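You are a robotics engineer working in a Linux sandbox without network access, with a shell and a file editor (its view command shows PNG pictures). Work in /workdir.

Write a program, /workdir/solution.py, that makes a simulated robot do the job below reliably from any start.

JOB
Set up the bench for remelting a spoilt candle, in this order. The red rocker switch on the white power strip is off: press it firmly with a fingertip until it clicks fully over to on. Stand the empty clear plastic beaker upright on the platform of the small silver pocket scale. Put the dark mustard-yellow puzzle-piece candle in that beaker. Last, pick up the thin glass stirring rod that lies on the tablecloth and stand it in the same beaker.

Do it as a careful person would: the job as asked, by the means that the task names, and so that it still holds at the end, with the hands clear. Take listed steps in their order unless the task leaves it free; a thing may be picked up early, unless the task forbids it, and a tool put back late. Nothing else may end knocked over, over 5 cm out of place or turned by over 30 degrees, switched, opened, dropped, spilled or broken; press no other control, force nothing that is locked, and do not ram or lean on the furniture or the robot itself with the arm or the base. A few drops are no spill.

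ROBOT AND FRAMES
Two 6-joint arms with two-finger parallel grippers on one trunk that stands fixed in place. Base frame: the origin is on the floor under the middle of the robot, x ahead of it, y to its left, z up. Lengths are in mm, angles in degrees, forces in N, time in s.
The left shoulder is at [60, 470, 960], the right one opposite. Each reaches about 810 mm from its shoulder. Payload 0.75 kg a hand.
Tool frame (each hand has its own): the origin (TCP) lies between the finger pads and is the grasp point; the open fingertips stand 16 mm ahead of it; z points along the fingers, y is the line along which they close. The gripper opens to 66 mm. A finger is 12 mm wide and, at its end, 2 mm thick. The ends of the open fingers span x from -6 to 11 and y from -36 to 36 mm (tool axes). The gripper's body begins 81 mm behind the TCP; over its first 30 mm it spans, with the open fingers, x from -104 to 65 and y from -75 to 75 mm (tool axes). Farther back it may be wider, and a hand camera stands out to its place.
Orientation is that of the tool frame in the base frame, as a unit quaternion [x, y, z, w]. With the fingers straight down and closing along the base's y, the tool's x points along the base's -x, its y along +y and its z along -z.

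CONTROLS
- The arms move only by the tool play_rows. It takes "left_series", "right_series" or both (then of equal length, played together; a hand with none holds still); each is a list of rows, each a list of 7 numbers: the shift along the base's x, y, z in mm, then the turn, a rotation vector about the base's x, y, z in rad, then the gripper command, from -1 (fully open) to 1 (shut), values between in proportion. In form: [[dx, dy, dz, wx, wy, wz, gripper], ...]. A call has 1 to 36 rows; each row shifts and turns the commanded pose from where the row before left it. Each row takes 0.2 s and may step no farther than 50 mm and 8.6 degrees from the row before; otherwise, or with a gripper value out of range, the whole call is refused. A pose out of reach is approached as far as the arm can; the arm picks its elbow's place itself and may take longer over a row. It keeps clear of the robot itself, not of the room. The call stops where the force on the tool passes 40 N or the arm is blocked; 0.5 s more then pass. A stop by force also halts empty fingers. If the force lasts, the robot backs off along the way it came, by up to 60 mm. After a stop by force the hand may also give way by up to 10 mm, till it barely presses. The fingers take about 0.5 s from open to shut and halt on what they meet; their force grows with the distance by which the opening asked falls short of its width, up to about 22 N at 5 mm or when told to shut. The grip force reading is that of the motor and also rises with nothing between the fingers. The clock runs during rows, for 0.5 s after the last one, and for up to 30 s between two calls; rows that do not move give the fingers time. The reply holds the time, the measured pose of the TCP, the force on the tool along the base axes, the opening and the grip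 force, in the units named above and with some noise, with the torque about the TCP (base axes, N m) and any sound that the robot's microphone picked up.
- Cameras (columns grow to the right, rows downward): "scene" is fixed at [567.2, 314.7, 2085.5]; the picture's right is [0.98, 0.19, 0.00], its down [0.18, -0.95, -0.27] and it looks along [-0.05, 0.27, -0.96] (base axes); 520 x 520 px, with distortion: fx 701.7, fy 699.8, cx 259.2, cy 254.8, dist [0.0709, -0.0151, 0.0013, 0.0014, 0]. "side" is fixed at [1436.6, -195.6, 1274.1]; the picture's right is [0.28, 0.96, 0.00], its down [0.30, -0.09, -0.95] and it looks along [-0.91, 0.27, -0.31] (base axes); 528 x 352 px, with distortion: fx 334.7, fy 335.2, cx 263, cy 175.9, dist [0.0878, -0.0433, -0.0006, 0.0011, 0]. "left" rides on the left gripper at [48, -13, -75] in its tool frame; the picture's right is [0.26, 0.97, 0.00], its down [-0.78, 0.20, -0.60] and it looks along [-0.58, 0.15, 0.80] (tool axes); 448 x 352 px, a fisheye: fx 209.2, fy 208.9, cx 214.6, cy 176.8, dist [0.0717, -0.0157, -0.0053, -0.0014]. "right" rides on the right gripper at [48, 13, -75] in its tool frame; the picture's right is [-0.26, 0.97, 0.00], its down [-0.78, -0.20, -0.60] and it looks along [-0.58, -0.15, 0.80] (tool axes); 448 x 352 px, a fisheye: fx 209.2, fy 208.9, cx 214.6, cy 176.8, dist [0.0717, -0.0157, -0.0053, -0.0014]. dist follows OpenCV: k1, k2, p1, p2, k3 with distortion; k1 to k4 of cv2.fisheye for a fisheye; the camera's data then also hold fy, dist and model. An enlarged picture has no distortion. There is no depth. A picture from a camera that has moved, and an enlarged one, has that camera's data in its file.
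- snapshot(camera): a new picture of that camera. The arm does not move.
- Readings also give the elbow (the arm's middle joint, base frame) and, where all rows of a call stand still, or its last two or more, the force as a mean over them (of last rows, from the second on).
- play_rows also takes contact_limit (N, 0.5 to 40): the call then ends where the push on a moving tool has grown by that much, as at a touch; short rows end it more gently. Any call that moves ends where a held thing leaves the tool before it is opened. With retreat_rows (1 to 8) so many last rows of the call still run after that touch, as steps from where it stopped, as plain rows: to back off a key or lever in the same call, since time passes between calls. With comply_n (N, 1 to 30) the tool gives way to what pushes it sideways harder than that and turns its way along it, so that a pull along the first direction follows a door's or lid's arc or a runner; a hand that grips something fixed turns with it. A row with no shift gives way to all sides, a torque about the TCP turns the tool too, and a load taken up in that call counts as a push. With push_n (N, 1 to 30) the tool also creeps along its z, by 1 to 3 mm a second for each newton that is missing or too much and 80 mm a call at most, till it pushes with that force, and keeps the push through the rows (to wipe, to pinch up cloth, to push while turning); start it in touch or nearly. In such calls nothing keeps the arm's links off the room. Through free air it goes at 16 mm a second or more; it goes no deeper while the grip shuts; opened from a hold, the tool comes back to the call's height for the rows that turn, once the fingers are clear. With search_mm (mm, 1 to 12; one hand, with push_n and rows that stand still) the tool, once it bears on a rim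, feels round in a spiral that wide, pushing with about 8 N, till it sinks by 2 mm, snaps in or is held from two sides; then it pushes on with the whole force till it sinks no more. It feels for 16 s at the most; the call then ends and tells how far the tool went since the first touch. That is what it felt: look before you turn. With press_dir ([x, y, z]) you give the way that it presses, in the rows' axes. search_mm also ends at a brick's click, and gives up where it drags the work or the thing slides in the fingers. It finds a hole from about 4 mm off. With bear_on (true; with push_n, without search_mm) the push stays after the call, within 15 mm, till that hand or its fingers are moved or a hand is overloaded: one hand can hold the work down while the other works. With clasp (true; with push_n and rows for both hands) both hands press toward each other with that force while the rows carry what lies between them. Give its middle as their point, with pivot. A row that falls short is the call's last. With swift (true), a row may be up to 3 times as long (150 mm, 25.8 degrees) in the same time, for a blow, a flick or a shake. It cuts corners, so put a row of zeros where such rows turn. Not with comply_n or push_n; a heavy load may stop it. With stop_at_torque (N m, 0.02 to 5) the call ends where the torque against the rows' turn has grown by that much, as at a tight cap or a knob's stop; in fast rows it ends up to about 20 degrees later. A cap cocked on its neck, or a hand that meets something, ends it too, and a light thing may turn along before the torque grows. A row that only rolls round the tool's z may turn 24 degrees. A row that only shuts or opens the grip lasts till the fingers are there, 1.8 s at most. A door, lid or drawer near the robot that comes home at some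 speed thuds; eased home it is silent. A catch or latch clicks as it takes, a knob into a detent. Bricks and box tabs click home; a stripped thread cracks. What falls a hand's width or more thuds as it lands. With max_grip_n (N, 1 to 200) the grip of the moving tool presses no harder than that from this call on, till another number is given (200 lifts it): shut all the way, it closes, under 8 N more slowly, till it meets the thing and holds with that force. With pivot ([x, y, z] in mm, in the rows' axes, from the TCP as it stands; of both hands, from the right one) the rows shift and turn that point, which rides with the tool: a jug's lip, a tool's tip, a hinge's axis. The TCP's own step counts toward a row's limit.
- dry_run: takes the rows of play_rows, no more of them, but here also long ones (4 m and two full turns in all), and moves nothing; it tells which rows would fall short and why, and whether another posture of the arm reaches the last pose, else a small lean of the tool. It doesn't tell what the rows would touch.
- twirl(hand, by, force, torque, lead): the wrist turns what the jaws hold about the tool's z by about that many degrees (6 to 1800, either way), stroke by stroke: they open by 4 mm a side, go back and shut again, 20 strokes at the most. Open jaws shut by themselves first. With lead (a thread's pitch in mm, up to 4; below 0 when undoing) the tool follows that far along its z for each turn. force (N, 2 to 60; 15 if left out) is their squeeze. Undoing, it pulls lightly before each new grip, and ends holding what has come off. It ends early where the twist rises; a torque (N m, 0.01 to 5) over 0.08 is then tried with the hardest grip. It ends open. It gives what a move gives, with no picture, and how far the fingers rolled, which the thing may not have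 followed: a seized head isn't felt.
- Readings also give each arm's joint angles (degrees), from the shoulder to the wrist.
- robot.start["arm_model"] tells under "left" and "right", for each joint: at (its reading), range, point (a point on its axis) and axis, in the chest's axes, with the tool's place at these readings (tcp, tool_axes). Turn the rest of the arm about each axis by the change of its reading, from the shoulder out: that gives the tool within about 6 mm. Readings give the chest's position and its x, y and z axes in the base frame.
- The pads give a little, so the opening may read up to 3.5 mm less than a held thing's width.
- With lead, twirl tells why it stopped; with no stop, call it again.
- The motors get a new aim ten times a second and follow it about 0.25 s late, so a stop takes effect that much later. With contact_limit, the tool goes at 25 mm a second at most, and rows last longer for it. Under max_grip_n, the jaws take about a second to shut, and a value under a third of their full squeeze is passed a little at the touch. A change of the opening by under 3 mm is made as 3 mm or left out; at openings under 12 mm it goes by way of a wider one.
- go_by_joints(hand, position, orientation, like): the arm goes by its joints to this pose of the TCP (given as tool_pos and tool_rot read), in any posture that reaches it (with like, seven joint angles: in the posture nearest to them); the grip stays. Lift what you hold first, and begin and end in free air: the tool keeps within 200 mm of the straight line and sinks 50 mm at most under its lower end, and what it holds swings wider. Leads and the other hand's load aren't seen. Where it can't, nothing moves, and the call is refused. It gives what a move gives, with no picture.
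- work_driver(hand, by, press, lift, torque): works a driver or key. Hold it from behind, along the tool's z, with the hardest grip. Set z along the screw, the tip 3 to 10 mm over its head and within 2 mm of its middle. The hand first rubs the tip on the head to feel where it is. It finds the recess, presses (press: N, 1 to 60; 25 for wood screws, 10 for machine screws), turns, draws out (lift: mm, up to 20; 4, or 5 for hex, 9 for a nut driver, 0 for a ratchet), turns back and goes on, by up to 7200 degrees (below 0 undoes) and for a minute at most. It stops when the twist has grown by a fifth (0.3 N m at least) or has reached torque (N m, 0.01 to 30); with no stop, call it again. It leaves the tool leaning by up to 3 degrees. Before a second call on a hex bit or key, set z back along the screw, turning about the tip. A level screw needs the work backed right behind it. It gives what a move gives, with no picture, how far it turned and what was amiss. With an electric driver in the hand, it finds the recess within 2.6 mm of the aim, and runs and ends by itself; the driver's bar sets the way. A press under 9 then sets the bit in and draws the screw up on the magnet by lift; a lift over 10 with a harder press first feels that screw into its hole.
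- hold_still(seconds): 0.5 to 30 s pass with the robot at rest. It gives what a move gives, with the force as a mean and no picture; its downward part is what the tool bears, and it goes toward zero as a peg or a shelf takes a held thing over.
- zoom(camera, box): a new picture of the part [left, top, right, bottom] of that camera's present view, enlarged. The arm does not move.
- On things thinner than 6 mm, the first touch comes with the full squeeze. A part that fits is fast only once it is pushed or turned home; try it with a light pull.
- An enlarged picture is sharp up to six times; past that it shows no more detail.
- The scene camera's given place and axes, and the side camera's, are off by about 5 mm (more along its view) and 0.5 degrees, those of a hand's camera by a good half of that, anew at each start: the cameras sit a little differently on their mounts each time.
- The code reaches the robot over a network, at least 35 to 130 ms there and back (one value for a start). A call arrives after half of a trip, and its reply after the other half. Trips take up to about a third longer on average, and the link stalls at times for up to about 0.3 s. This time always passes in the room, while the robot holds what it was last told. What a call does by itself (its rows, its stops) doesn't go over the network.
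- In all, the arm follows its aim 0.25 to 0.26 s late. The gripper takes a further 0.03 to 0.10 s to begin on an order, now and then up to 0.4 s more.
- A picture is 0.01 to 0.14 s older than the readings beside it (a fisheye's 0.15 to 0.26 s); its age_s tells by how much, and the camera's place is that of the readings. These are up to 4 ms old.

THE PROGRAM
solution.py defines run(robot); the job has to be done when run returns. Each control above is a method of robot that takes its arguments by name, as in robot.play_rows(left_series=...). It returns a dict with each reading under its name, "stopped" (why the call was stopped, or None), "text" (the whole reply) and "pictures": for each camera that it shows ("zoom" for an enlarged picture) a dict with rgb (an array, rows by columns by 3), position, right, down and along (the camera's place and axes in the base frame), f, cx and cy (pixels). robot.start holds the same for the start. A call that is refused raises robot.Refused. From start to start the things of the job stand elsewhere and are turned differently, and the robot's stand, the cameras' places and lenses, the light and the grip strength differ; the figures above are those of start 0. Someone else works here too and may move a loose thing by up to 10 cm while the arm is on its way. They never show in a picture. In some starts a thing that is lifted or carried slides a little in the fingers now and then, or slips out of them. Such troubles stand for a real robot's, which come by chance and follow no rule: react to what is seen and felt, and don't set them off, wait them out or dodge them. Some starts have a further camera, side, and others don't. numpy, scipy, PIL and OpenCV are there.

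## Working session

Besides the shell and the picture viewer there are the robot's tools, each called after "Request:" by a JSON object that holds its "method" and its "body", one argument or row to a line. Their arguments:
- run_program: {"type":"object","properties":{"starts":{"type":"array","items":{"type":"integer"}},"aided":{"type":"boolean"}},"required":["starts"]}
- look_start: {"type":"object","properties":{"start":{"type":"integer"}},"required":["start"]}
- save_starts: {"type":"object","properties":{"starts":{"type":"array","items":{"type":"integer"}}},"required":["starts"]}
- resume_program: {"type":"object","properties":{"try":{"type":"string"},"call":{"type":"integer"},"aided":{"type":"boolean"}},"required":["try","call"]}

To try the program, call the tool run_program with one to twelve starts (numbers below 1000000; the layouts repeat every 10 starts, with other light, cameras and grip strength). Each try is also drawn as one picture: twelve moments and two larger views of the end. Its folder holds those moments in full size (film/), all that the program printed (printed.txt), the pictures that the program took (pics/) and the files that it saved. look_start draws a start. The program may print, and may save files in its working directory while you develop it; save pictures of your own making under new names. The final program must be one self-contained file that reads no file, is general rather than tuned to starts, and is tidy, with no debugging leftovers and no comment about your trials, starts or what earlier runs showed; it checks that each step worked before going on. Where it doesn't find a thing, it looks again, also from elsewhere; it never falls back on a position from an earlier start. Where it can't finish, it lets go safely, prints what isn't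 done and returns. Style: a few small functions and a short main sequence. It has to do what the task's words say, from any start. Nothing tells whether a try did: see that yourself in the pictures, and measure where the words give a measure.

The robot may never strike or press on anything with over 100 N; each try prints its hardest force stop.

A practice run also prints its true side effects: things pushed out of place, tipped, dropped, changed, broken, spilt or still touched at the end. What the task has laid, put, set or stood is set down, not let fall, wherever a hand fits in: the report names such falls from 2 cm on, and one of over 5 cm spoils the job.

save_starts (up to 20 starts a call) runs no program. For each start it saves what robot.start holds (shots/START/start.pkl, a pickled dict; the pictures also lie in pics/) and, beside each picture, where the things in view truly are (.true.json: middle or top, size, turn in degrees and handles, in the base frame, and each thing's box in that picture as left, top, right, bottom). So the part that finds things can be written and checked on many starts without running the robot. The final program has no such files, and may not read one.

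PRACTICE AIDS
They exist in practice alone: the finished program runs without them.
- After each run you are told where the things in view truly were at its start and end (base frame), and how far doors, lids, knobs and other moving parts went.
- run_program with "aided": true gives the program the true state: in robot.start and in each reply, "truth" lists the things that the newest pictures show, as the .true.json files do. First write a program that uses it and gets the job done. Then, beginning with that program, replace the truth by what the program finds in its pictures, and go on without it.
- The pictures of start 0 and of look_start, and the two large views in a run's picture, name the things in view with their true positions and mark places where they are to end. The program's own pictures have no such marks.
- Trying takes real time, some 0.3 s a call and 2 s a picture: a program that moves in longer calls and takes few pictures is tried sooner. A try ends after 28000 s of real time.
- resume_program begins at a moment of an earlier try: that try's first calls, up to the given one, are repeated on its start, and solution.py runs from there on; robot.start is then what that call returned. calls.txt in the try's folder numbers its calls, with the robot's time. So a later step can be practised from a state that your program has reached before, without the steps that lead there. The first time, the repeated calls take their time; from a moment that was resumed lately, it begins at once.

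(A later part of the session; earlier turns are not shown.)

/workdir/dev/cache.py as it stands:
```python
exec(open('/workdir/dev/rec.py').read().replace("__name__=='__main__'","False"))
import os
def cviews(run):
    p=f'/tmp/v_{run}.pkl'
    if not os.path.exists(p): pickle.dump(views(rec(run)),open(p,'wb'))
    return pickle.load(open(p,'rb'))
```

```bash
cd /workdir && cat src/e_job.py; cat dev/wrap.py; cat build.sh; cat t29.py
```

```text
# ---------------------------------------------------------------- the bench

Kind = namedtuple("Kind", "name finder middle size hover press room", defaults=(None,) * 3)
SWITCH = Kind("switch", find_switch, 0, 70)
SCALE = Kind("scale", find_scale, 0, 110)
BEAKER = Kind("beaker", find_beaker, 60, 90, hover=32, press=0, room=52)
CANDLE = Kind("candle", find_candle, 20, 60, hover=22, press=0, room=42)
ROD = Kind("rod", find_rod, 0, 110, hover=20, press=8, room=85)

# A way to move a thing. The grasp is reckoned from the thing's place, the goal from that of its target.
Way = namedtuple("Way", "take_cost put_cost arm grasp width goal")
Load = namedtuple("Load", "kind origin arm grasp goal")


class Bench:
    """The robot's arms, the map of the cloth, the view from above and what is being carried."""

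    def __init__(self, robot):
        self.robot, self.arms = robot, [Arm(robot, "left"), Arm(robot, "right")]
        self.load, self.seen, self.doubts, self.presses, self.clicked = None, {}, [], [], False
        self.survey()
        self.cloth, self.first_view, self.view_before_rod = Cloth(self.view), self.view, None

    def survey(self):
        """Clears the view and looks at the table from above."""
        for arm in self.arms:
            arm.park()
        self.view = overhead(self.robot)
        if SCALE in self.seen:
            self.seen[SCALE] = find_scale(self.view, self.seen[SCALE].at, 130) or self.seen[SCALE]

    def platform(self):
        """The middle of the scale's platform, as last seen."""
        return (self.seen.get(SCALE) or self.find(SCALE)).at

    def obstacles(self):
        """The beaker on the scale and the scale's keys, as the tops and radii of upright cylinders."""
        platform = self.platform()
        return [(platform + BEAKER_HEIGHT * UP, RIM_RADIUS), (platform + 52 * heading(self.seen[SCALE].yaw), 30)]

    def changes(self, earlier):
        """The view from above, white where it is as it was."""
        return dict(self.view, rgb=self.view["rgb"] - earlier["rgb"] + 1)

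    def views(self, last):
        """Pictures and areas to search: round the last sighting, all the table, afresh, then from the hands."""
        if last:
            yield self.view, last.at, 130
        yield self.view, self.cloth.centre, 550
        self.survey()
        yield self.view, self.cloth.centre, 550
        for arm, swing in product(self.arms, (60, 35, 10, -15)):
            yaw = -swing * np.sign(arm.shoulder[1])
            under = level(arm.shoulder + 470 * heading(yaw), TABLE)
            if self.cloth.pattern_near(under) >= 4:
                arm.travel(Pose(level(under, TRAVEL + 40), pointing(yaw)), TRAVEL + 40)
                pic = arm.look(self.cloth)
                arm.park()
                if arm.located:
                    yield pic, under, 250

    def find(self, kind):
        for pic, near, reach in self.views(self.seen.get(kind)):
            if kind is ROD:
                line = find_line(self.cloth.cut_out(pic), near, reach)
                thing = line and find_rod(pic, line.at, 45)
            else:
                thing = kind.finder(pic, near, reach)
            log("find", kind.name, thing)
            if thing:
                self.seen[kind] = thing
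                return thing
        raise Trouble(f"the {kind.name} is not to be seen")

    def sight(self, arm, kind, thing):
        """The thing as the hand's camera shows it, or None if it isn't where it was."""
        pic = arm.closer(arm.look(self.cloth), thing.at + kind.middle * UP, kind.size)
        seen = kind.finder(pic, thing.at, 30)
        log("sight", kind.name, seen, "was", thing.at, thing.yaw, "located", arm.located)
        if seen is None or seen.fallen != thing.fallen or abs(wrap(2 * (seen.yaw - thing.yaw))) > 40:
            return None
        shift, along = seen.at - thing.at, heading(thing.yaw)
        if kind is ROD:  # its ends show only from above
            shift = shift - shift @ along * along
        return thing._replace(at=thing.at + shift) if np.linalg.norm(shift) < 14 else None

    def confirm(self, arm, kind, thing):
        """As sight, but a thing that was missed here before and then found here again counts as seen."""
        seen = self.sight(arm, kind, thing)
        if seen is None and all(apart(thing.at, doubt) > 6 for doubt in self.doubts):
            self.doubts.append(thing.at)
            raise Trouble(f"the {kind.name} is no longer seen where it was")
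        return seen or thing

    def ready(self, arm):
        """Measures the arm's fingers and its joints' errors over the cloth, if that is still to do."""
        best = max(self.cloth.leaves, key=lambda leaf: self.cloth.pattern_near(leaf)
                   - max(apart(leaf, arm.shoulder) - 560, 0) / 20)
        for swing, roll in ((0, 0), (3, 25), (-3, -25), (7, 0), (-7, 0), (0, 50)):
            if not (arm.measured and arm.fixes):
                yaw = bearing(best - arm.shoulder) + swing
                spot = arm.shoulder + np.clip(apart(best, arm.shoulder) - 90, 350, 500) * heading(yaw)
                arm.opening = OPEN
                arm.travel(Pose(level(spot, TRAVEL), pointing(yaw + roll)))
                arm.measure_fingers()
                arm.look(self.cloth)
        if not (arm.measured and arm.fixes):
            raise Trouble(f"the {arm.side} camera doesn't make out the fingers and the cloth")

    def hover(self, arm, pose, height, travel=TRAVEL):
        """Takes the fingertips to that height over the pose, with a look on the way at where they are."""
        arm.travel(raised(pose, height + 40), travel)
        arm.look(self.cloth)
        arm.go(raised(pose, height + 8), step=20)
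        arm.settle(raised(pose, height), 1.5, 6, 8)

    def pick(self, kind, thing, way):
        arm = way.arm
        self.ready(arm)
        arm.opening = way.width + 21
        self.hover(arm, shifted(way.grasp, thing.at), kind.hover)
        thing = self.confirm(arm, kind, thing)
        pose = shifted(way.grasp, thing.at)
        if arm.lower(raised(pose, 4)) > 5 or np.linalg.norm(arm.settle(pose)) > 10:
            raise Trouble(f"the fingers don't get to the {kind.name}")
        if kind.press:
            arm.nudge(-kind.press * UP)
        arm.grip(0)
        if not arm.holding or abs(arm.width - way.width) > 4:
            self.release(arm)
            raise Trouble(f"the fingers missed the {kind.name}")
        grasp, goal = way.grasp, way.goal
        if kind is BEAKER:
            grasp = Pose(arm.tip - thing.at, grasp.rot)
            goal = Pose(goal.rot @ grasp.rot.T @ grasp.tip, goal.rot)
        self.load = Load(kind, thing.at, arm, grasp, goal)
        arm.rise(35)

    def release(self, arm):
        self.load = None
        arm.grip(min(arm.width + 20, OPEN))
        arm.rise(45)

    def set_down(self, pose):
        """Carries the load low over the table and lowers it, by this pose of the fingers, till it stands."""
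        arm = self.load.arm
        self.hover(arm, pose, 20, pose.tip[2] + 60)
        arm.look(self.cloth)
        arm.settle(raised(pose, 12), 1, 6, 4, 3)
        if arm.lower(raised(pose, -20)) > 38:
            raise Trouble(f"the {self.load.kind.name} doesn't get down to its place")
        self.release(arm)

    def put_back(self):
        if self.load and self.load.arm.holding:
            self.set_down(shifted(self.load.grasp, self.load.origin))
        self.load = None

    def hand_on(self, kind, thing, giver, taker):
        """Moves the thing to a free place and turns it, so that the taker's grasp becomes easy."""
        spots = [spot for spot in self.cloth.free_spots(self.view, kind.room) if apart(spot, thing.at) < 280]

        def cost(end):
            return apart(end[0], thing.at) / 20 + sum(way.arm.strain(shifted(way.grasp, *end), self.obstacles())
                                                      for way in (giver, taker))

        end = min(product(spots, range(0, 360, 15)), key=cost, default=None)
        log("relay", end, end and cost(end))
        if end and cost(end) < 100:
            self.pick(kind, thing, giver)
            self.set_down(shifted(self.load.grasp, end[0] + (kind is ROD) * ROD_RADIUS * UP, end[1]))
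            raise Trouble(f"the {kind.name} had to be brought within better reach")

    def take(self, kind, find_ways, thing=None):
        """Gets the thing into a hand, by a grasp that also suits its goal."""
        if self.load and self.load.kind is kind and self.load.arm.holding:
            return self.load
        self.put_back()
        thing = thing or self.find(kind)
        ways = list(find_ways(self, thing))
        best = min(ways, key=lambda way: way.take_cost + way.put_cost)
        giver, taker = min(ways, key=lambda way: way.take_cost), min(ways, key=lambda way: way.put_cost)
        log("way", kind.name, best.take_cost, best.put_cost, best.arm.side, best.arm.angles(shifted(best.grasp, thing.at)), best.grasp.tip, "goal", best.goal.tip, "giver", giver.take_cost, giver.arm.side, "taker", taker.put_cost, taker.arm.side)
        if best.take_cost + best.put_cost > giver.take_cost + taker.put_cost + 80:
            self.hand_on(kind, thing, giver, taker)
        self.pick(kind, thing, best)
        return self.load


def easiest(arm, pose, at):
    """The strain and the pose, turned about the place to whichever side suits the arm."""
    outward = bearing(at - arm.shoulder)
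    strain, spin = min((arm.strain(shifted(pose, at, outward + spin)) + abs(spin) / 10, spin) for spin in range(-30, 31, 10))
    return strain, shifted(pose, 0, outward + spin)


# ---------------------------------------------------------------- the switch

def rocker_touch(yaw, side, tilt):
    """The fingertips' lower corner on one end of the rocker, the hand leaning away from the sockets."""
    return shifted(Pose(np.array([5, -8 * side, 1.5 + 5.3 * np.sin(np.radians(tilt))]), pointing(0, tilt)), 0, yaw)


def switch_is_on(bench):
    """Whether it has clicked under the finger, or its lamp has lit up."""
    change = bench.changes(bench.first_view)
    return bench.clicked or any(sample(change, grid(at, 4, ROCKER_TOP)).mean() > 1.25 for at in bench.presses)


def press_switch(bench):
    """Presses the rocker's raised end until it clicks; if that has done nothing twice, its other end."""
    switch, side = bench.find(SWITCH), -1 if len(bench.presses) % 3 == 2 else 1
    touches = {tilt: rocker_touch(switch.yaw, side, tilt) for tilt in range(10, 45, 5)}
    arm, tilt = min(product(bench.arms, touches),
                    key=lambda way: way[0].strain(shifted(touches[way[1]], switch.at)) + abs(way[1] - 15) / 3)
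    bench.ready(arm)
    arm.opening = 0
    bench.hover(arm, shifted(touches[tilt], switch.at), 20, TRAVEL + 20)
    switch = bench.confirm(arm, SWITCH, switch)
    arm.settle(raised(shifted(touches[tilt], switch.at), 12))
    bench.presses.append(switch.at)
    bench.cloth.leave_out(switch.at + 45 * heading(switch.yaw), 85)  # the strip's sides look like the rod
    for depth in [12] + [5] * 10:
        stopped = arm.nudge(-depth * UP)
        bench.clicked = "heard: click" in arm.reply["text"]
        if stopped or bench.clicked:
            break
    arm.nudge(-4 * UP)
    arm.rise(40)


# ---------------------------------------------------------------- the beaker

def wall_pinch(tilt, side):
    """One finger inside and one outside the beaker's wall, leant so that the beaker will hang upright."""
    depth = 22 - tilt / 6
    tip = np.array([0.45 * depth * np.tan(np.radians(tilt)), side * WALL_RADIUS, BEAKER_HEIGHT - depth])
    return Pose(tip, pointing(0, tilt, -7 * side))


def beaker_ways(bench, beaker):
    for arm, tilt, side in product(bench.arms, range(0, 46, 5), (-1, 1)):
        take_cost, grasp = easiest(arm, wall_pinch(tilt, side), beaker.at)
        put_cost, goal = easiest(arm, wall_pinch(tilt, side), bench.platform())
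        yield Way(take_cost + (tilt / 13) ** 2, put_cost + (tilt / 13) ** 2, arm, grasp, 6, goal)


def beaker_on_scale(bench):
    """The beaker, if the view from above shows it on the platform."""
    seen = find_beaker(bench.changes(bench.first_view), bench.platform(), 50)
    log("on scale", seen, bench.platform())
    return seen


def beaker_is_placed(bench):
    beaker = beaker_on_scale(bench)
    return beaker and apart(beaker.at, bench.platform()) < (18 if candle_is_in(bench) else 10)


def move_beaker(bench):
    load = bench.take(BEAKER, beaker_ways, beaker_on_scale(bench))
    bench.set_down(shifted(load.goal, bench.platform()))


# ---------------------------------------------------------------- the candle

def knob_pinch(yaw, tilt, lean):
    """The fingertips on both faces of the standing candle's top knob."""
    return Pose((CANDLE_HEIGHT - 8) * UP + 3 * np.tan(np.radians(tilt)) * heading(yaw), pointing(yaw, tilt, lean))


def edge_pinch(knob_yaw, side, tilt):
    """The fingertips on a knob of the fallen candle and on the edge across from it."""
    height = 3 + 5.3 * abs(np.sin(np.radians(tilt)))
    return Pose(4.5 * heading(knob_yaw) + height * UP, pointing(knob_yaw + 90 * side, tilt))


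@cache
def candle_release(tilt, width, offsets):
    """The deepest pose in the beaker, at one of these offsets from its middle, where the fingers clear its wall."""
    fingers = np.array([(x * (5.3 + 0.33 * d), width / 2 + 3.5 + 0.46 * d, -d)
                        for d in range(61) for x in (-1, 1)]) @ pointing(0, tilt).T
    depth, ahead = max((depth, ahead) for depth, ahead in product(range(46), offsets)
                       if np.hypot(fingers[:, 0] + ahead, fingers[:, 1])[fingers[:, 2] < depth].max(initial=0) < WALL_RADIUS)
    return Pose(np.array([ahead, 0, BEAKER_HEIGHT - depth]), pointing(0, tilt))


def standing_ways(bench, candle):
    for arm, tilt, half_turn in product(bench.arms, range(-10, 41, 5), (0, 180)):
        release = candle_release(tilt, CANDLE_THICKNESS, range(3, 7) if half_turn else range(-6, -2))
        put_cost, goal = easiest(arm, release, bench.platform())
        for lean, more in product(range(-16, 17, 4), (-10, -5, 0, 5, 10)):
            grasp = knob_pinch(candle.yaw + half_turn, tilt + more, lean)
            take_cost = arm.strain(shifted(grasp, candle.at), bench.obstacles()) + (lean / 3) ** 2 + (more / 3) ** 2
            yield Way(take_cost, put_cost + 1.5 * (goal.tip[2] - 50), arm, grasp, CANDLE_THICKNESS, goal)


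def fallen_ways(bench, candle):
    for arm, last_tilt in product(bench.arms, range(0, 41, 5)):
        put_cost, goal = easiest(arm, candle_release(last_tilt, CANDLE_HEIGHT, range(3)), bench.platform())
        for knob, side, tilt in product((0, 90), (-1, 1), range(-30, 31, 5)):
            grasp = edge_pinch(candle.yaw + knob, side, tilt)
            take_cost = arm.strain(shifted(grasp, candle.at), bench.obstacles(), OPEN) + (tilt / 8) ** 2
            yield Way(take_cost, put_cost + 1.5 * (goal.tip[2] - 70), arm, grasp, CANDLE_HEIGHT, goal)


def candle_ways(bench, candle):
    return fallen_ways(bench, candle) if candle.fallen else standing_ways(bench, candle)


def candle_patch(bench, beaker):
    """Places in the beaker, and which of them have newly taken the candle's colour as seen from above."""
    points = grid(beaker.at, 45, PLATFORM + CANDLE_HEIGHT / 2)
    now, before = (mustard(sample(view, points)) for view in (bench.view, bench.first_view))
    return points, cv2.morphologyEx(np.uint8(now - before > 0.6), cv2.MORPH_OPEN, disc(3)) > 0


def candle_is_in(bench):
    beaker = beaker_on_scale(bench)
    if beaker is None:
        return False
    points, patch = candle_patch(bench, beaker)
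    log("patch", patch.sum(), patch.any() and points[patch].mean(0) - beaker.at)
    return patch.sum() > 250 and apart(points[patch].mean(0), beaker.at) < 22


def move_candle(bench):
    """Lets the candle go as deep in the beaker as the fingers fit."""
    beaker = beaker_on_scale(bench)
    _, _, arm, grasp, goal = bench.take(CANDLE, candle_ways)
    height = BEAKER_HEIGHT + 48 - goal.tip[2]
    bench.hover(arm, shifted(goal, beaker.at), height)
    goal = shifted(goal, bench.confirm(arm, BEAKER, beaker).at)
    arm.settle(raised(goal, height - 4), 1.5, 6, 8)
    if arm.lower(goal) > grasp.tip[2] + 4:
        raise Trouble("the candle doesn't get past the beaker's rim")
    arm.grip(arm.width + 6)
    arm.rise(50)


# ---------------------------------------------------------------- the rod

ROD_BELOW = 122.0


def rod_pinch(yaw, end, tilt):
    """The fingertips' lower corner just over the cloth by the rod's top. Its foot lies toward end * heading(yaw)."""
    height = 5.3 * np.sin(np.radians(tilt)) + 2 - ROD_RADIUS
    return Pose(end * (ROD_LENGTH / 2 - ROD_BELOW + 3) * heading(yaw) + height * UP, pointing(yaw, end * tilt))


def rod_stand(foot, yaw, end, tilt, slant):
    """The hand's pose when the rod's foot is there and the rod slants by that much."""
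    return Pose(foot - ROD_BELOW * pointing(yaw, end * slant)[:, 2], pointing(yaw, end * (tilt + slant - 90)))


def rod_foot(from_candle, run):
    """The gap and the place on the beaker's floor where a slanting rod keeps farthest from candle, wall and rim."""
    feet = grid(np.zeros(3), 26, 3, 2).reshape(-1, 3)
    gaps = [BASE_RADIUS - 1 - np.hypot(*feet.T[:2]), WALL_RADIUS - np.hypot(*(feet + 88 * run).T[:2])]
    gaps += [ndimage.map_coordinates(from_candle, (feet + height * run).T[:2] + 45, order=1) - 2 for height in (0, 40)]
    gaps = np.min(gaps, 0)
    return gaps.max() - ROD_RADIUS, feet[gaps.argmax()]


def rod_ways(bench, rod):
    beaker = beaker_on_scale(bench)
    from_candle = ndimage.distance_transform_edt(~candle_patch(bench, beaker)[1])
    obstacles = bench.obstacles()
    for arm, end, swing, slant in product(bench.arms, (-1, 1), range(-30, 31, 10), (6, 12)):
        last_yaw = bearing(beaker.at - arm.shoulder) + swing + 180 * (end == 1)
        gap, foot = rod_foot(from_candle, -end * np.tan(np.radians(slant)) * heading(last_yaw))
        for yaw, tilt in product((rod.yaw, rod.yaw + 180), (10, 15, 20)):
            grasp, goal = rod_pinch(yaw, end, tilt), rod_stand(foot, last_yaw, end, tilt, slant)
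            first, last = shifted(grasp, rod.at), shifted(goal, beaker.at)
            a, b = arm.angles(first), arm.angles(last)
            path = [Pose(first.tip + k * (last.tip - first.tip) + 100 * UP, pointing(*(a + k * (b - a)))) for k in (0.4, 0.7)]
            take_cost = arm.strain(first, obstacles) + (tilt / 10) ** 2 + abs(b - a)[0] / 40
            take_cost += sum(arm.strain(pose, obstacles, 5) for pose in path)
            put_cost = arm.strain(last, obstacles, 5) + arm.strain(raised(last, 100), obstacles, 5) - 2 * gap
            yield Way(take_cost, put_cost, arm, grasp, 2 * ROD_RADIUS, goal)


def rod_is_in(bench):
    beaker = bench.view_before_rod and beaker_on_scale(bench)
    log("standing", beaker and standing_rod(bench.changes(bench.view_before_rod), beaker.at))
    return beaker and standing_rod(bench.changes(bench.view_before_rod), beaker.at) > 0.2


def move_rod(bench):
    """Lowers the rod till its foot meets the beaker's floor; if it is stopped higher up, again a little aside."""
    bench.view_before_rod = bench.view_before_rod or bench.view
    beaker = beaker_on_scale(bench)
    bench.cloth.leave_out(beaker.at, 60)
    _, _, arm, grasp, goal = bench.take(ROD, rod_ways)
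    foot = goal.tip - ROD_BELOW * goal.rot @ grasp.rot.T @ unit(level(grasp.tip, 0))
    arm.travel(raised(shifted(goal, beaker.at), BEAKER_HEIGHT + 40), TRAVEL + 40)
    for outward in (0, 6, -6, 10):
        stand = shifted(goal, beaker.at + outward * unit(level(foot, 0)))
        arm.settle(raised(stand, BEAKER_HEIGHT + 30), 2, 10, 15)
        if arm.lower(raised(stand, -15)) < 40:
            arm.grip(22)
            arm.go(Pose(arm.tip - 60 * goal.rot[:, 2] + 15 * UP, goal.rot), step=15)
            arm.go(raised(Pose(arm.tip, arm.rot), 80))
            return
    arm.park()
    bench.put_back()
    raise Trouble("the rod doesn't get down to the beaker's floor")


# ---------------------------------------------------------------- the job

STEPS = [("switch on the power strip", press_switch, switch_is_on),
         ("stand the beaker on the scale", move_beaker, beaker_is_placed),
         ("put the candle in the beaker", move_candle, candle_is_in),
         ("stand the rod in the beaker", move_rod, rod_is_in)]
TRIES = 6


def attempt(action, bench):
    try:
        return action(bench)
    except (Trouble, bench.robot.Refused) as trouble:
        print(trouble)
        log("TROUBLE", trouble)
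        return None


def run(robot):
    bench, tried = Bench(robot), []
    while step := next((step for step in STEPS if not attempt(step[2], bench)), None):
        if tried.count(step) == TRIES:
            attempt(Bench.put_back, bench)
            attempt(Bench.survey, bench)
            print("Not done:", "; ".join(name for name, _, is_done in STEPS if not attempt(is_done, bench)))
            return
        tried.append(step)
        log("STEP", step[0])
        attempt(step[1], bench)
        attempt(Bench.survey, bench)
    print("Done.")



# ---- dev wrapper
import pickle, traceback
np.set_printoptions(precision=1, suppress=True, linewidth=200, legacy="1.25")
_L = open("log.txt", "w")
_REC = []
_EST = {}
def log(*a):
    print(*[round(float(x), 2) if isinstance(x, (float, np.floating)) else x for x in a], file=_L, flush=True)
class _Proxy:
    def __init__(s, robot):
        s._r = robot; s.start = robot.start; s.Refused = robot.Refused
    def __getattr__(s, name):
        def call(**k):
            r = getattr(s._r, name)(**k)
            _REC.append((name, k, r))
            return r
        return call
_play = Arm.play
def _lplay(s, aims, rests=0):
    r = _play(s, aims, rests)
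    t = s.reply["text"]
    _EST[len(_REC)] = dict(tip=s.tip, rot=s.rot, side=s.side, width=s.width)
    snd = [l for l in t.splitlines() if "sound" in l.lower() or "heard" in l.lower()]
    log(f"  #{len(_REC)} t={s.reply['time']:.0f} {s.side[0]} n={len(aims)} tip", s.tip, "lag", s.reading.tip - s.aim.tip, "ang", s.angles(Pose(s.tip, s.rot)), "F", s.force, "w", s.width, r or "", *snd)
    return r
Arm.play = _lplay
_look = Arm.look
def _llook(s, cloth):
    before = s.tip.copy(), s.rot.copy()
    p = _look(s, cloth)
    _REC.append(("look", dict(tip=s.tip, rot=s.rot, side=s.side, error=s.error), {k: v for k, v in p.items() if k != "rgb"}))
    log(f"  look #{len(_REC)} sure={s.located} jump", s.tip - before[0], np.degrees(rotvec(s.rot @ before[1].T)), "tip", s.tip, "q", s.reply[s.side + "_joint angles"])
    return p
Arm.look = _llook
_run = run
def run(robot):
    try:
        _run(_Proxy(robot))
    except Exception:
        log(traceback.format_exc()); print(traceback.format_exc()[-600:])
    finally:
        pickle.dump(dict(start=robot.start, rec=_REC, est=_EST), open("rec.pkl", "wb"))
#!/bin/bash
cd /workdir; cat src/a_head.py src/b_pics.py src/c_find.py src/d_arm.py src/e_job.py dev/wrap.py > solution.py; python3 -m py_compile solution.py
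exec(open('/workdir/dev/cache.py').read())
def log(*a): print('   ',*[round(float(x),1) if isinstance(x,(float,np.floating)) else x for x in a])
exec(open('src/d_arm.py').read()); exec(open('src/e_job.py').read())
class R: pass
rng=np.random.default_rng(1)
N=int(sys.argv[1])
for s in range(20,30):
    d=load(f'008_start{s}'); r=R(); r.start=d['start']
    b=Bench.__new__(Bench); b.arms=[Arm(r,'left'),Arm(r,'right')]; b.view=b.first_view=d['view']; b.cloth=Cloth(b.view); b.seen={}; b.load=None
    b.pick=lambda *a: (_ for _ in ()).throw(Trouble('pick'))
    _l=log; log=lambda *a:None
    sc=b.find(SCALE); things={k:b.find(k) for k in (BEAKER,CANDLE,ROD)}; log=_l
    beaker_on_scale=lambda b: sc
    def candle_patch(b,bk):
        p=grid(bk.at,45,0); q=(p-bk.at)@turn('z',bearing(bk.at-b.arms[0].shoulder)); return p,(abs(q[...,0])<24)&(abs(q[...,1])<11)
    print(s)
    for k,w in ((BEAKER,beaker_ways),(CANDLE,candle_ways),(ROD,rod_ways)):
        for n in range(N+1):
            th=things[k]
            if N:
                if n==0: continue
                th=th._replace(at=th.at+rng.uniform(40,100)*heading(rng.uniform(0,360)),yaw=th.yaw+rng.uniform(-30,30))
                if th.at[0]<250: continue
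            t=time.time()
            try: b.take(k,w,th)
            except Trouble: pass
            if not N: print('       ',round(time.time()-t,1),'s')
```

```bash
cd /workdir && ./build.sh && time python3 t29.py 0 2>&1 | cut -c1-200 | head -80
```

```text
20
    way beaker 15.8 8.1 left [-18.8  35.    7. ] [ -6.  -33.4  74.8] goal [ 14.3 -30.7  74.8] giver 12.5 left taker 2.6 left
        0.0 s
    way candle 3.2 21.0 left [-82.  20.   4.] [ 0.2 -1.1 36. ] goal [ 5.8  1.7 64. ] giver 3.0 left taker 21.0 left
        0.3 s
    way rod 2.9 -8.2 left [ 44.5 -10.    0. ] [27.8 27.3  0.4] goal [ 14.8 -12.8 124.3] giver 2.8 left taker -9.7 left
        0.2 s
21
    way beaker 9.0 7.4 left [-69.8  35.    7. ] [-29.7 -16.3  74.8] goal [-20.4 -27.1  74.8] giver 0.1 right taker 5.2 left
        0.0 s
    way candle 11.7 33.0 left [-118.   35.    8.] [-1.  -1.9 36. ] goal [ 4.2 -4.3 72. ] giver 0.1 right taker 30.9 left
        0.2 s
    way rod 3.6 -6.2 right [  0.5 -10.    0. ] [39.   0.3  0.4] goal [ -5.9 -12.1 124.3] giver 3.5 right taker -9.6 left
        0.2 s
22
    way beaker 9.9 8.8 right [60.7 35.   7. ] [ 31.7 -12.   74.8] goal [ 24.5 -23.4  74.8] giver 0.3 right taker 5.5 left
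        0.0 s
    way candle 3.7 32.3 left [-176.   25.    0.] [-1.4 -0.1 36. ] goal [ 4.2 -4.2 68. ] giver 0.6 left taker 32.3 left
        0.2 s
    way rod 3.6 -6.2 right [  0.5 -10.    0. ] [39.   0.3  0.4] goal [ -5.9 -12.1 124.3] giver 3.6 right taker -9.5 left
        0.2 s
23
    way beaker 6.5 7.8 right [40.8 30.   7. ] [ 25.2 -22.5  74. ] goal [ 19.1 -27.9  74. ] giver 0.4 right taker 6.4 left
        0.0 s
    way candle 1.4 39.1 right [-74.  35.   0.] [ 0.6 -2.  36. ] goal [ 4.1  4.4 76. ] giver 0.7 right taker 34.4 left
        0.3 s
    way rod 3.5 -6.1 right [  0.5 -10.    0. ] [39.   0.3  0.4] goal [ -5.8 -12.3 124.3] giver 3.4 right taker -9.6 left
        0.2 s
24
    way beaker 7.4 8.8 right [29.9 30.  -7. ] [-12.9  31.2  74. ] goal [-29.6  16.3  74. ] giver 0.1 right taker 4.5 left
        0.0 s
    way candle 0.6 36.1 left [-106.   20.    0.] [-0.3 -1.  36. ] goal [-2.1  2.2 71. ] giver 0.1 right taker 27.4 left
        0.2 s
    way rod 3.6 -6.2 right [ -0. -10.   0.] [39.   0.   0.4] goal [ -5.9 -11.9 124.3] giver 3.6 right taker -9.6 left
        0.2 s
25
    way beaker 17.9 12.1 left [-69.5  40.    7. ] [-29.3 -17.2  75.7] goal [ -0.5 -34.   75.7] giver 3.4 right taker 1.5 left
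        0.0 s
    way candle 0.3 15.0 left [-38.  15.   0.] [ 0.6 -0.5 36. ] goal [ 5.2 -3.1 60. ] giver 0.2 left taker 15.0 left
        0.3 s
    way rod 3.0 -7.1 left [ -0.5 -10.    0. ] [39.  -0.3  0.4] goal [ 16.8  21.9 124.3] giver 2.8 left taker -9.5 left
        0.2 s
26
    way beaker 1.7 2.4 left [-50.8  15.   -7. ] [27.4 19.4 71.5] goal [15.  30.1 71.5] giver 1.7 left taker 2.4 left
        0.0 s
    way candle 72.4 16.0 left [ 18.  20. -16.] [ 1.   0.3 36. ] goal [ 5.1 -3.2 60. ] giver 0.4 right taker 16.0 left
        0.3 s
    way rod 3.1 -7.9 left [  0.5 -10.    0. ] [39.   0.3  0.4] goal [ -1.3 -18.5 124.3] giver 3.0 left taker -9.5 left
        0.2 s
27
    way beaker 7.2 5.5 left [-65.4  30.    7. ] [-28.6 -18.   74. ] goal [-19.1 -27.9  74. ] giver 0.3 right taker 2.5 left
        0.0 s
    way candle 0.6 20.4 left [-4. 15.  0.] [ 0.8 -0.1 36. ] goal [ 4.5 -4.  60. ] giver 0.5 left taker 20.4 left
        0.3 s
    way rod 5.1 -9.3 left [-180.5   10.     0. ] [39.  -0.3  0.4] goal [ 18.5  19.4 124.3] giver 3.4 left taker -10.0 left
        0.2 s
28
    way beaker 8.9 8.7 left [-65.1  35.    7. ] [-28.3 -18.7  74.8] goal [-13.5 -31.1  74.8] giver 0.3 right taker 2.4 left
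        0.0 s
    way candle 25.9 16.4 left [ 10.  20. -12.] [ 1.1  0.2 36. ] goal [ 4.4 -4.  60. ] giver 0.4 right taker 16.4 left
        0.3 s
    way rod 5.1 -9.1 left [-180.   10.    0.] [39.  -0.   0.4] goal [ 18.5  19.3 124.3] giver 3.4 left taker -10.0 left
        0.2 s
29
    way beaker 6.8 5.5 left [-61.7  30.    7. ] [-27.4 -19.8  74. ] goal [-13.8 -30.9  74. ] giver 2.1 right taker 2.5 left
        0.0 s
    way candle 1.1 18.6 left [42. 15.  0.] [ 0.6  0.5 36. ] goal [ 5.1 -3.1 60. ] giver 0.8 left taker 18.6 left
        0.3 s
    way rod 3.0 -7.7 left [  0. -10.   0.] [39.   0.   0.4] goal [ 16.7  21.7 124.3] giver 2.9 left taker -9.7 left
        0.2 s
real	1m27.351s
user	1m32.554s
sys	0m0.729s
```

```bash
cd /workdir && ls runs/ | tail -20; sed -n 95,125p runs/019_start56/calls.txt | cut -c1-150; grep -n "" runs/019_start56/log.txt | sed -n 60,110p | cut -c1-220
```

```text
016_start36
016_start37
016_start38
016_start39
017_start40
017_start41
017_start43
017_start48
017_start49
018_start40
018_start41
018_start43
018_start48
018_start49
019_start50
019_start52
019_start54
019_start55
019_start56
019_start57
95 96.1 s play_rows
96 97.3 s play_rows
97 102.2 s play_rows
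98 106.0 s play_rows
99 106.1 s snapshot
100 106.2 s zoom
101 106.4 s zoom
102 106.6 s zoom
103 106.8 s zoom
104 107.1 s zoom
105 107.3 s zoom
106 107.5 s zoom
107 107.8 s zoom
108 108.0 s zoom
109 109.2 s snapshot
110 109.3 s zoom
111 109.5 s zoom
112 109.8 s zoom
113 110.0 s zoom
114 110.2 s zoom
115 110.4 s zoom
116 110.7 s zoom
117 110.9 s zoom
118 111.1 s zoom
119 115.7 s play_rows
120 115.8 s snapshot
121 119.6 s play_rows
122 124.3 s play_rows
123 124.4 s snapshot
124 125.8 s play_rows
125 127.0 s play_rows
60:on scale Thing(at=array([551.2, 162.7, 777. ], dtype=float32), yaw=0, score=0.5551977) [550.2 162.7 777. ]
61:patch 0 False
62:on scale Thing(at=array([551.2, 162.7, 777. ], dtype=float32), yaw=0, score=0.5551977) [550.2 162.7 777. ]
63:patch 0 False
64:STEP put the candle in the beaker
65:on scale Thing(at=array([551.2, 162.7, 777. ], dtype=float32), yaw=0, score=0.5551977) [550.2 162.7 777. ]
66:find candle Thing(at=array([408.3, -59.8, 760. ]), yaw=196, score=0.94818467)
67:on scale Thing(at=array([551.2, 162.7, 777. ], dtype=float32), yaw=0, score=0.5551977) [550.2 162.7 777. ]
68:way candle 48.62 15.0 left [ 16.  20. -16.] [ 1.   0.3 36. ] goal [ 5.1 -3.2 60. ] giver 0.4 right taker 15.0 left
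69:  #90 t=83 l n=20 tip [423.4 -41.2 855.7] lag [-0.   1.8  0.9] ang [ 17.2  23.3 -12.7] F [ 3.2 -6.   6.2] w 34.3 
70:  look #92 sure=True jump [-1.6 -1.6  1. ] [0.  0.1 0.2] tip [421.8 -42.8 856.7] q [62.1, 47.1, 0.0, 56.6, -24.3, 57.8, 91.0]
71:  #93 t=84 l n=2 tip [411.4 -56.9 827.1] lag [0.7 2.6 1.5] ang [ 16.   21.2 -16.2] F [ 2.3 -5.2  6.4] w 34.3 
72:  #94 t=85 l n=1 tip [408.2 -57.9 814.1] lag [-0.5  4.  -2.5] ang [ 16.1  21.  -15.7] F [-4.9 10.2  4.1] w 34.3 
73:  #95 t=86 l n=1 tip [408.  -59.  811.9] lag [-1.8  4.5 -4.7] ang [ 16.   21.  -15.7] F [-12.1  26.1   1.9] w 34.3 
74:  #96 t=87 l n=1 tip [407.6 -58.9 814. ] lag [-3.4  5.  -8.7] ang [ 16.   20.9 -15.4] F [-11.1  21.7  -0.8] w 34.3 
75:  #97 t=88 l n=1 tip [408.1 -60.1 815.5] lag [-4.6  4.5 -7.2] ang [ 16.   20.7 -15.5] F [-12.3  23.1   0.3] w 34.3 
76:  look #99 sure=True jump [ 0.   0.1 -1.3] [ 0.   0.  -0.1] tip [408.1 -60.  814.2] q [62.9, 49.8, 0.0, 59.6, -22.6, 49.8, 92.3]
77:sight candle Thing(at=array([407.9, -58.6, 760. ]), yaw=194, score=0.8959068) was [408.3 -59.8 760. ] 196 located True
78:  #101 t=90 l n=1 tip [408.7 -60.9 812.1] lag [-4.5  2.8 -2.3] ang [ 15.7  20.9 -15.6] F [-5.7  9.2  5.1] w 34.3 
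79:  #102 t=91 l n=1 tip [410.3 -61.1 806.8] lag [-3.3  1.3 -0.6] ang [ 15.8  21.  -16. ] F [-1.6  4.3  3.6] w 34.3 
80:  #103 t=92 l n=1 tip [410.3 -60.1 801.6] lag [-2.7  0.9  1. ] ang [ 15.7  21.  -15.9] F [ 1.5 -6.   5.6] w 34.3 
81:  #104 t=93 l n=1 tip [409.4 -57.9 795.3] lag [-2.4  1.2  0.2] ang [ 15.7  21.1 -15.9] F [ 2.6 -5.5  5.8] w 34.3 
82:  #105 t=94 l n=0 tip [409.9 -57.8 796.2] lag [-2.   1.4  1.1] ang [ 15.5  21.2 -16. ] F [ 2.5 -7.5  6.9] w 11.9 
83:  #106 t=96 l n=5 tip [412.4 -61.5 816.9] lag [ -5.2   6.4 -28.5] ang [ 15.3  21.9 -17.9] F [ 13.4 -25.6  -5.8] w 11.9 
84:  #107 t=97 l n=2 tip [414.3 -64.1 832.7] lag [ -4.9   6.3 -29.9] ang [ 15.1  22.3 -19.2] F [  7.5 -14.7  -6.8] w 11.9 
85:  #108 t=102 l n=22 tip [529.8 136.1 939.6] lag [0. 0. 0.] ang [-29.3  13.8  -4.1] F [ 2.8 -2.5  1.8] w 0.0 stopped in row 20 (left hand): the held thing left the tool; the commanded pose is now the measured one heard
86:TROUBLE the left arm was stopped (stopped in row 20 (left hand): the held thing left the tool; the commanded pose is now the measured one)
87:  #109 t=106 l n=15 tip [ 240.8  441.2 1109.4] lag [ 5.  -0.2 10.5] ang [-0.3  0.6 -1.9] F [10.5 -2.4  8.4] w 0.0 
88:on scale Thing(at=array([551.2, 162.7, 777. ], dtype=float32), yaw=0, score=0.5224888) [550.2 162.7 777. ]
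89:on scale Thing(at=array([551.2, 162.7, 777. ], dtype=float32), yaw=0, score=0.5224888) [550.2 162.7 777. ]
90:patch 0 False
91:on scale Thing(at=array([551.2, 162.7, 777. ], dtype=float32), yaw=0, score=0.5224888) [550.2 162.7 777. ]
92:patch 0 False
93:STEP put the candle in the beaker
94:on scale Thing(at=array([551.2, 162.7, 777. ], dtype=float32), yaw=0, score=0.5224888) [550.2 162.7 777. ]
95:find candle None
96:find candle None
97:find candle None
98:  #130 t=116 l n=14 tip [301.6  75.  990.4] lag [-1.2  0.2  6. ] ang [-59.2  -1.8   1.9] F [-9.9 17.4 -5.7] w 0.0 
99:  look #132 sure=True jump [2.6 0.1 1.4] [ 0.1 -0.1  0.2] tip [304.2  75.1 991.8] q [60.0, 20.7, 0.0, 72.0, -2.9, 85.6, 1.2]
100:  #133 t=120 l n=14 tip [ 234.6  436.6 1104.9] lag [ 2.2 -2.7  8.6] ang [-0.3 -0.4 -3.3] F [ 8.1 -2.   2.3] w 0.0 
101:find candle Thing(at=array([493.1,  91. , 760. ]), yaw=260, score=0.7207375)
102:on scale Thing(at=array([551.2, 162.7, 777. ], dtype=float32), yaw=0, score=0.5245645) [550.2 162.7 777. ]
103:way candle 23.18 15.04 left [ 80.   5. -12.] [ 0.   0.3 36. ] goal [ 5.1 -3.2 56. ] giver 19.5 left taker 15.0 left
104:  #134 t=124 l n=18 tip [499.3 106.5 864.5] lag [-0.1  1.3 10.4] ang [ 81.    9.7 -11.7] F [ 4.1 -4.3  5.7] w 34.0 
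105:  look #136 sure=True jump [-2.5 -0.9 -0.7] [-0.3  0.  -0.2] tip [496.8 105.6 863.8] q [45.4, 42.8, 0.0, 60.3, -16.1, 70.0, 131.3]
106:  #137 t=126 l n=2 tip [494.5  93.2 836. ] lag [ 0.9  0.9 10.3] ang [ 80.3   7.1 -11.9] F [ 4.4 -4.1  5. ] w 34.0 
107:  #138 t=127 l n=2 tip [492.   88.3 817.1] lag [-0.5 -1.9  9.7] ang [ 80.1   4.6 -12. ] F [ 4.  -5.4  5.8] w 34.0 
108:  #139 t=128 l n=1 tip [492.   91.5 813.9] lag [-1.5 -1.7  6.4] ang [ 80.1   4.8 -11.8] F [ 6.8 -7.7  3.8] w 34.0 
109:  look #141 sure=True jump [ 0.  -0.6 -0.2] [ 0.2 -0.  -0. ] tip [492.   91.  813.6] q [45.3, 45.1, 0.0, 65.6, -13.0, 59.6, 130.8]
110:sight candle None was [493.1  91.  760. ] 260 located True
```

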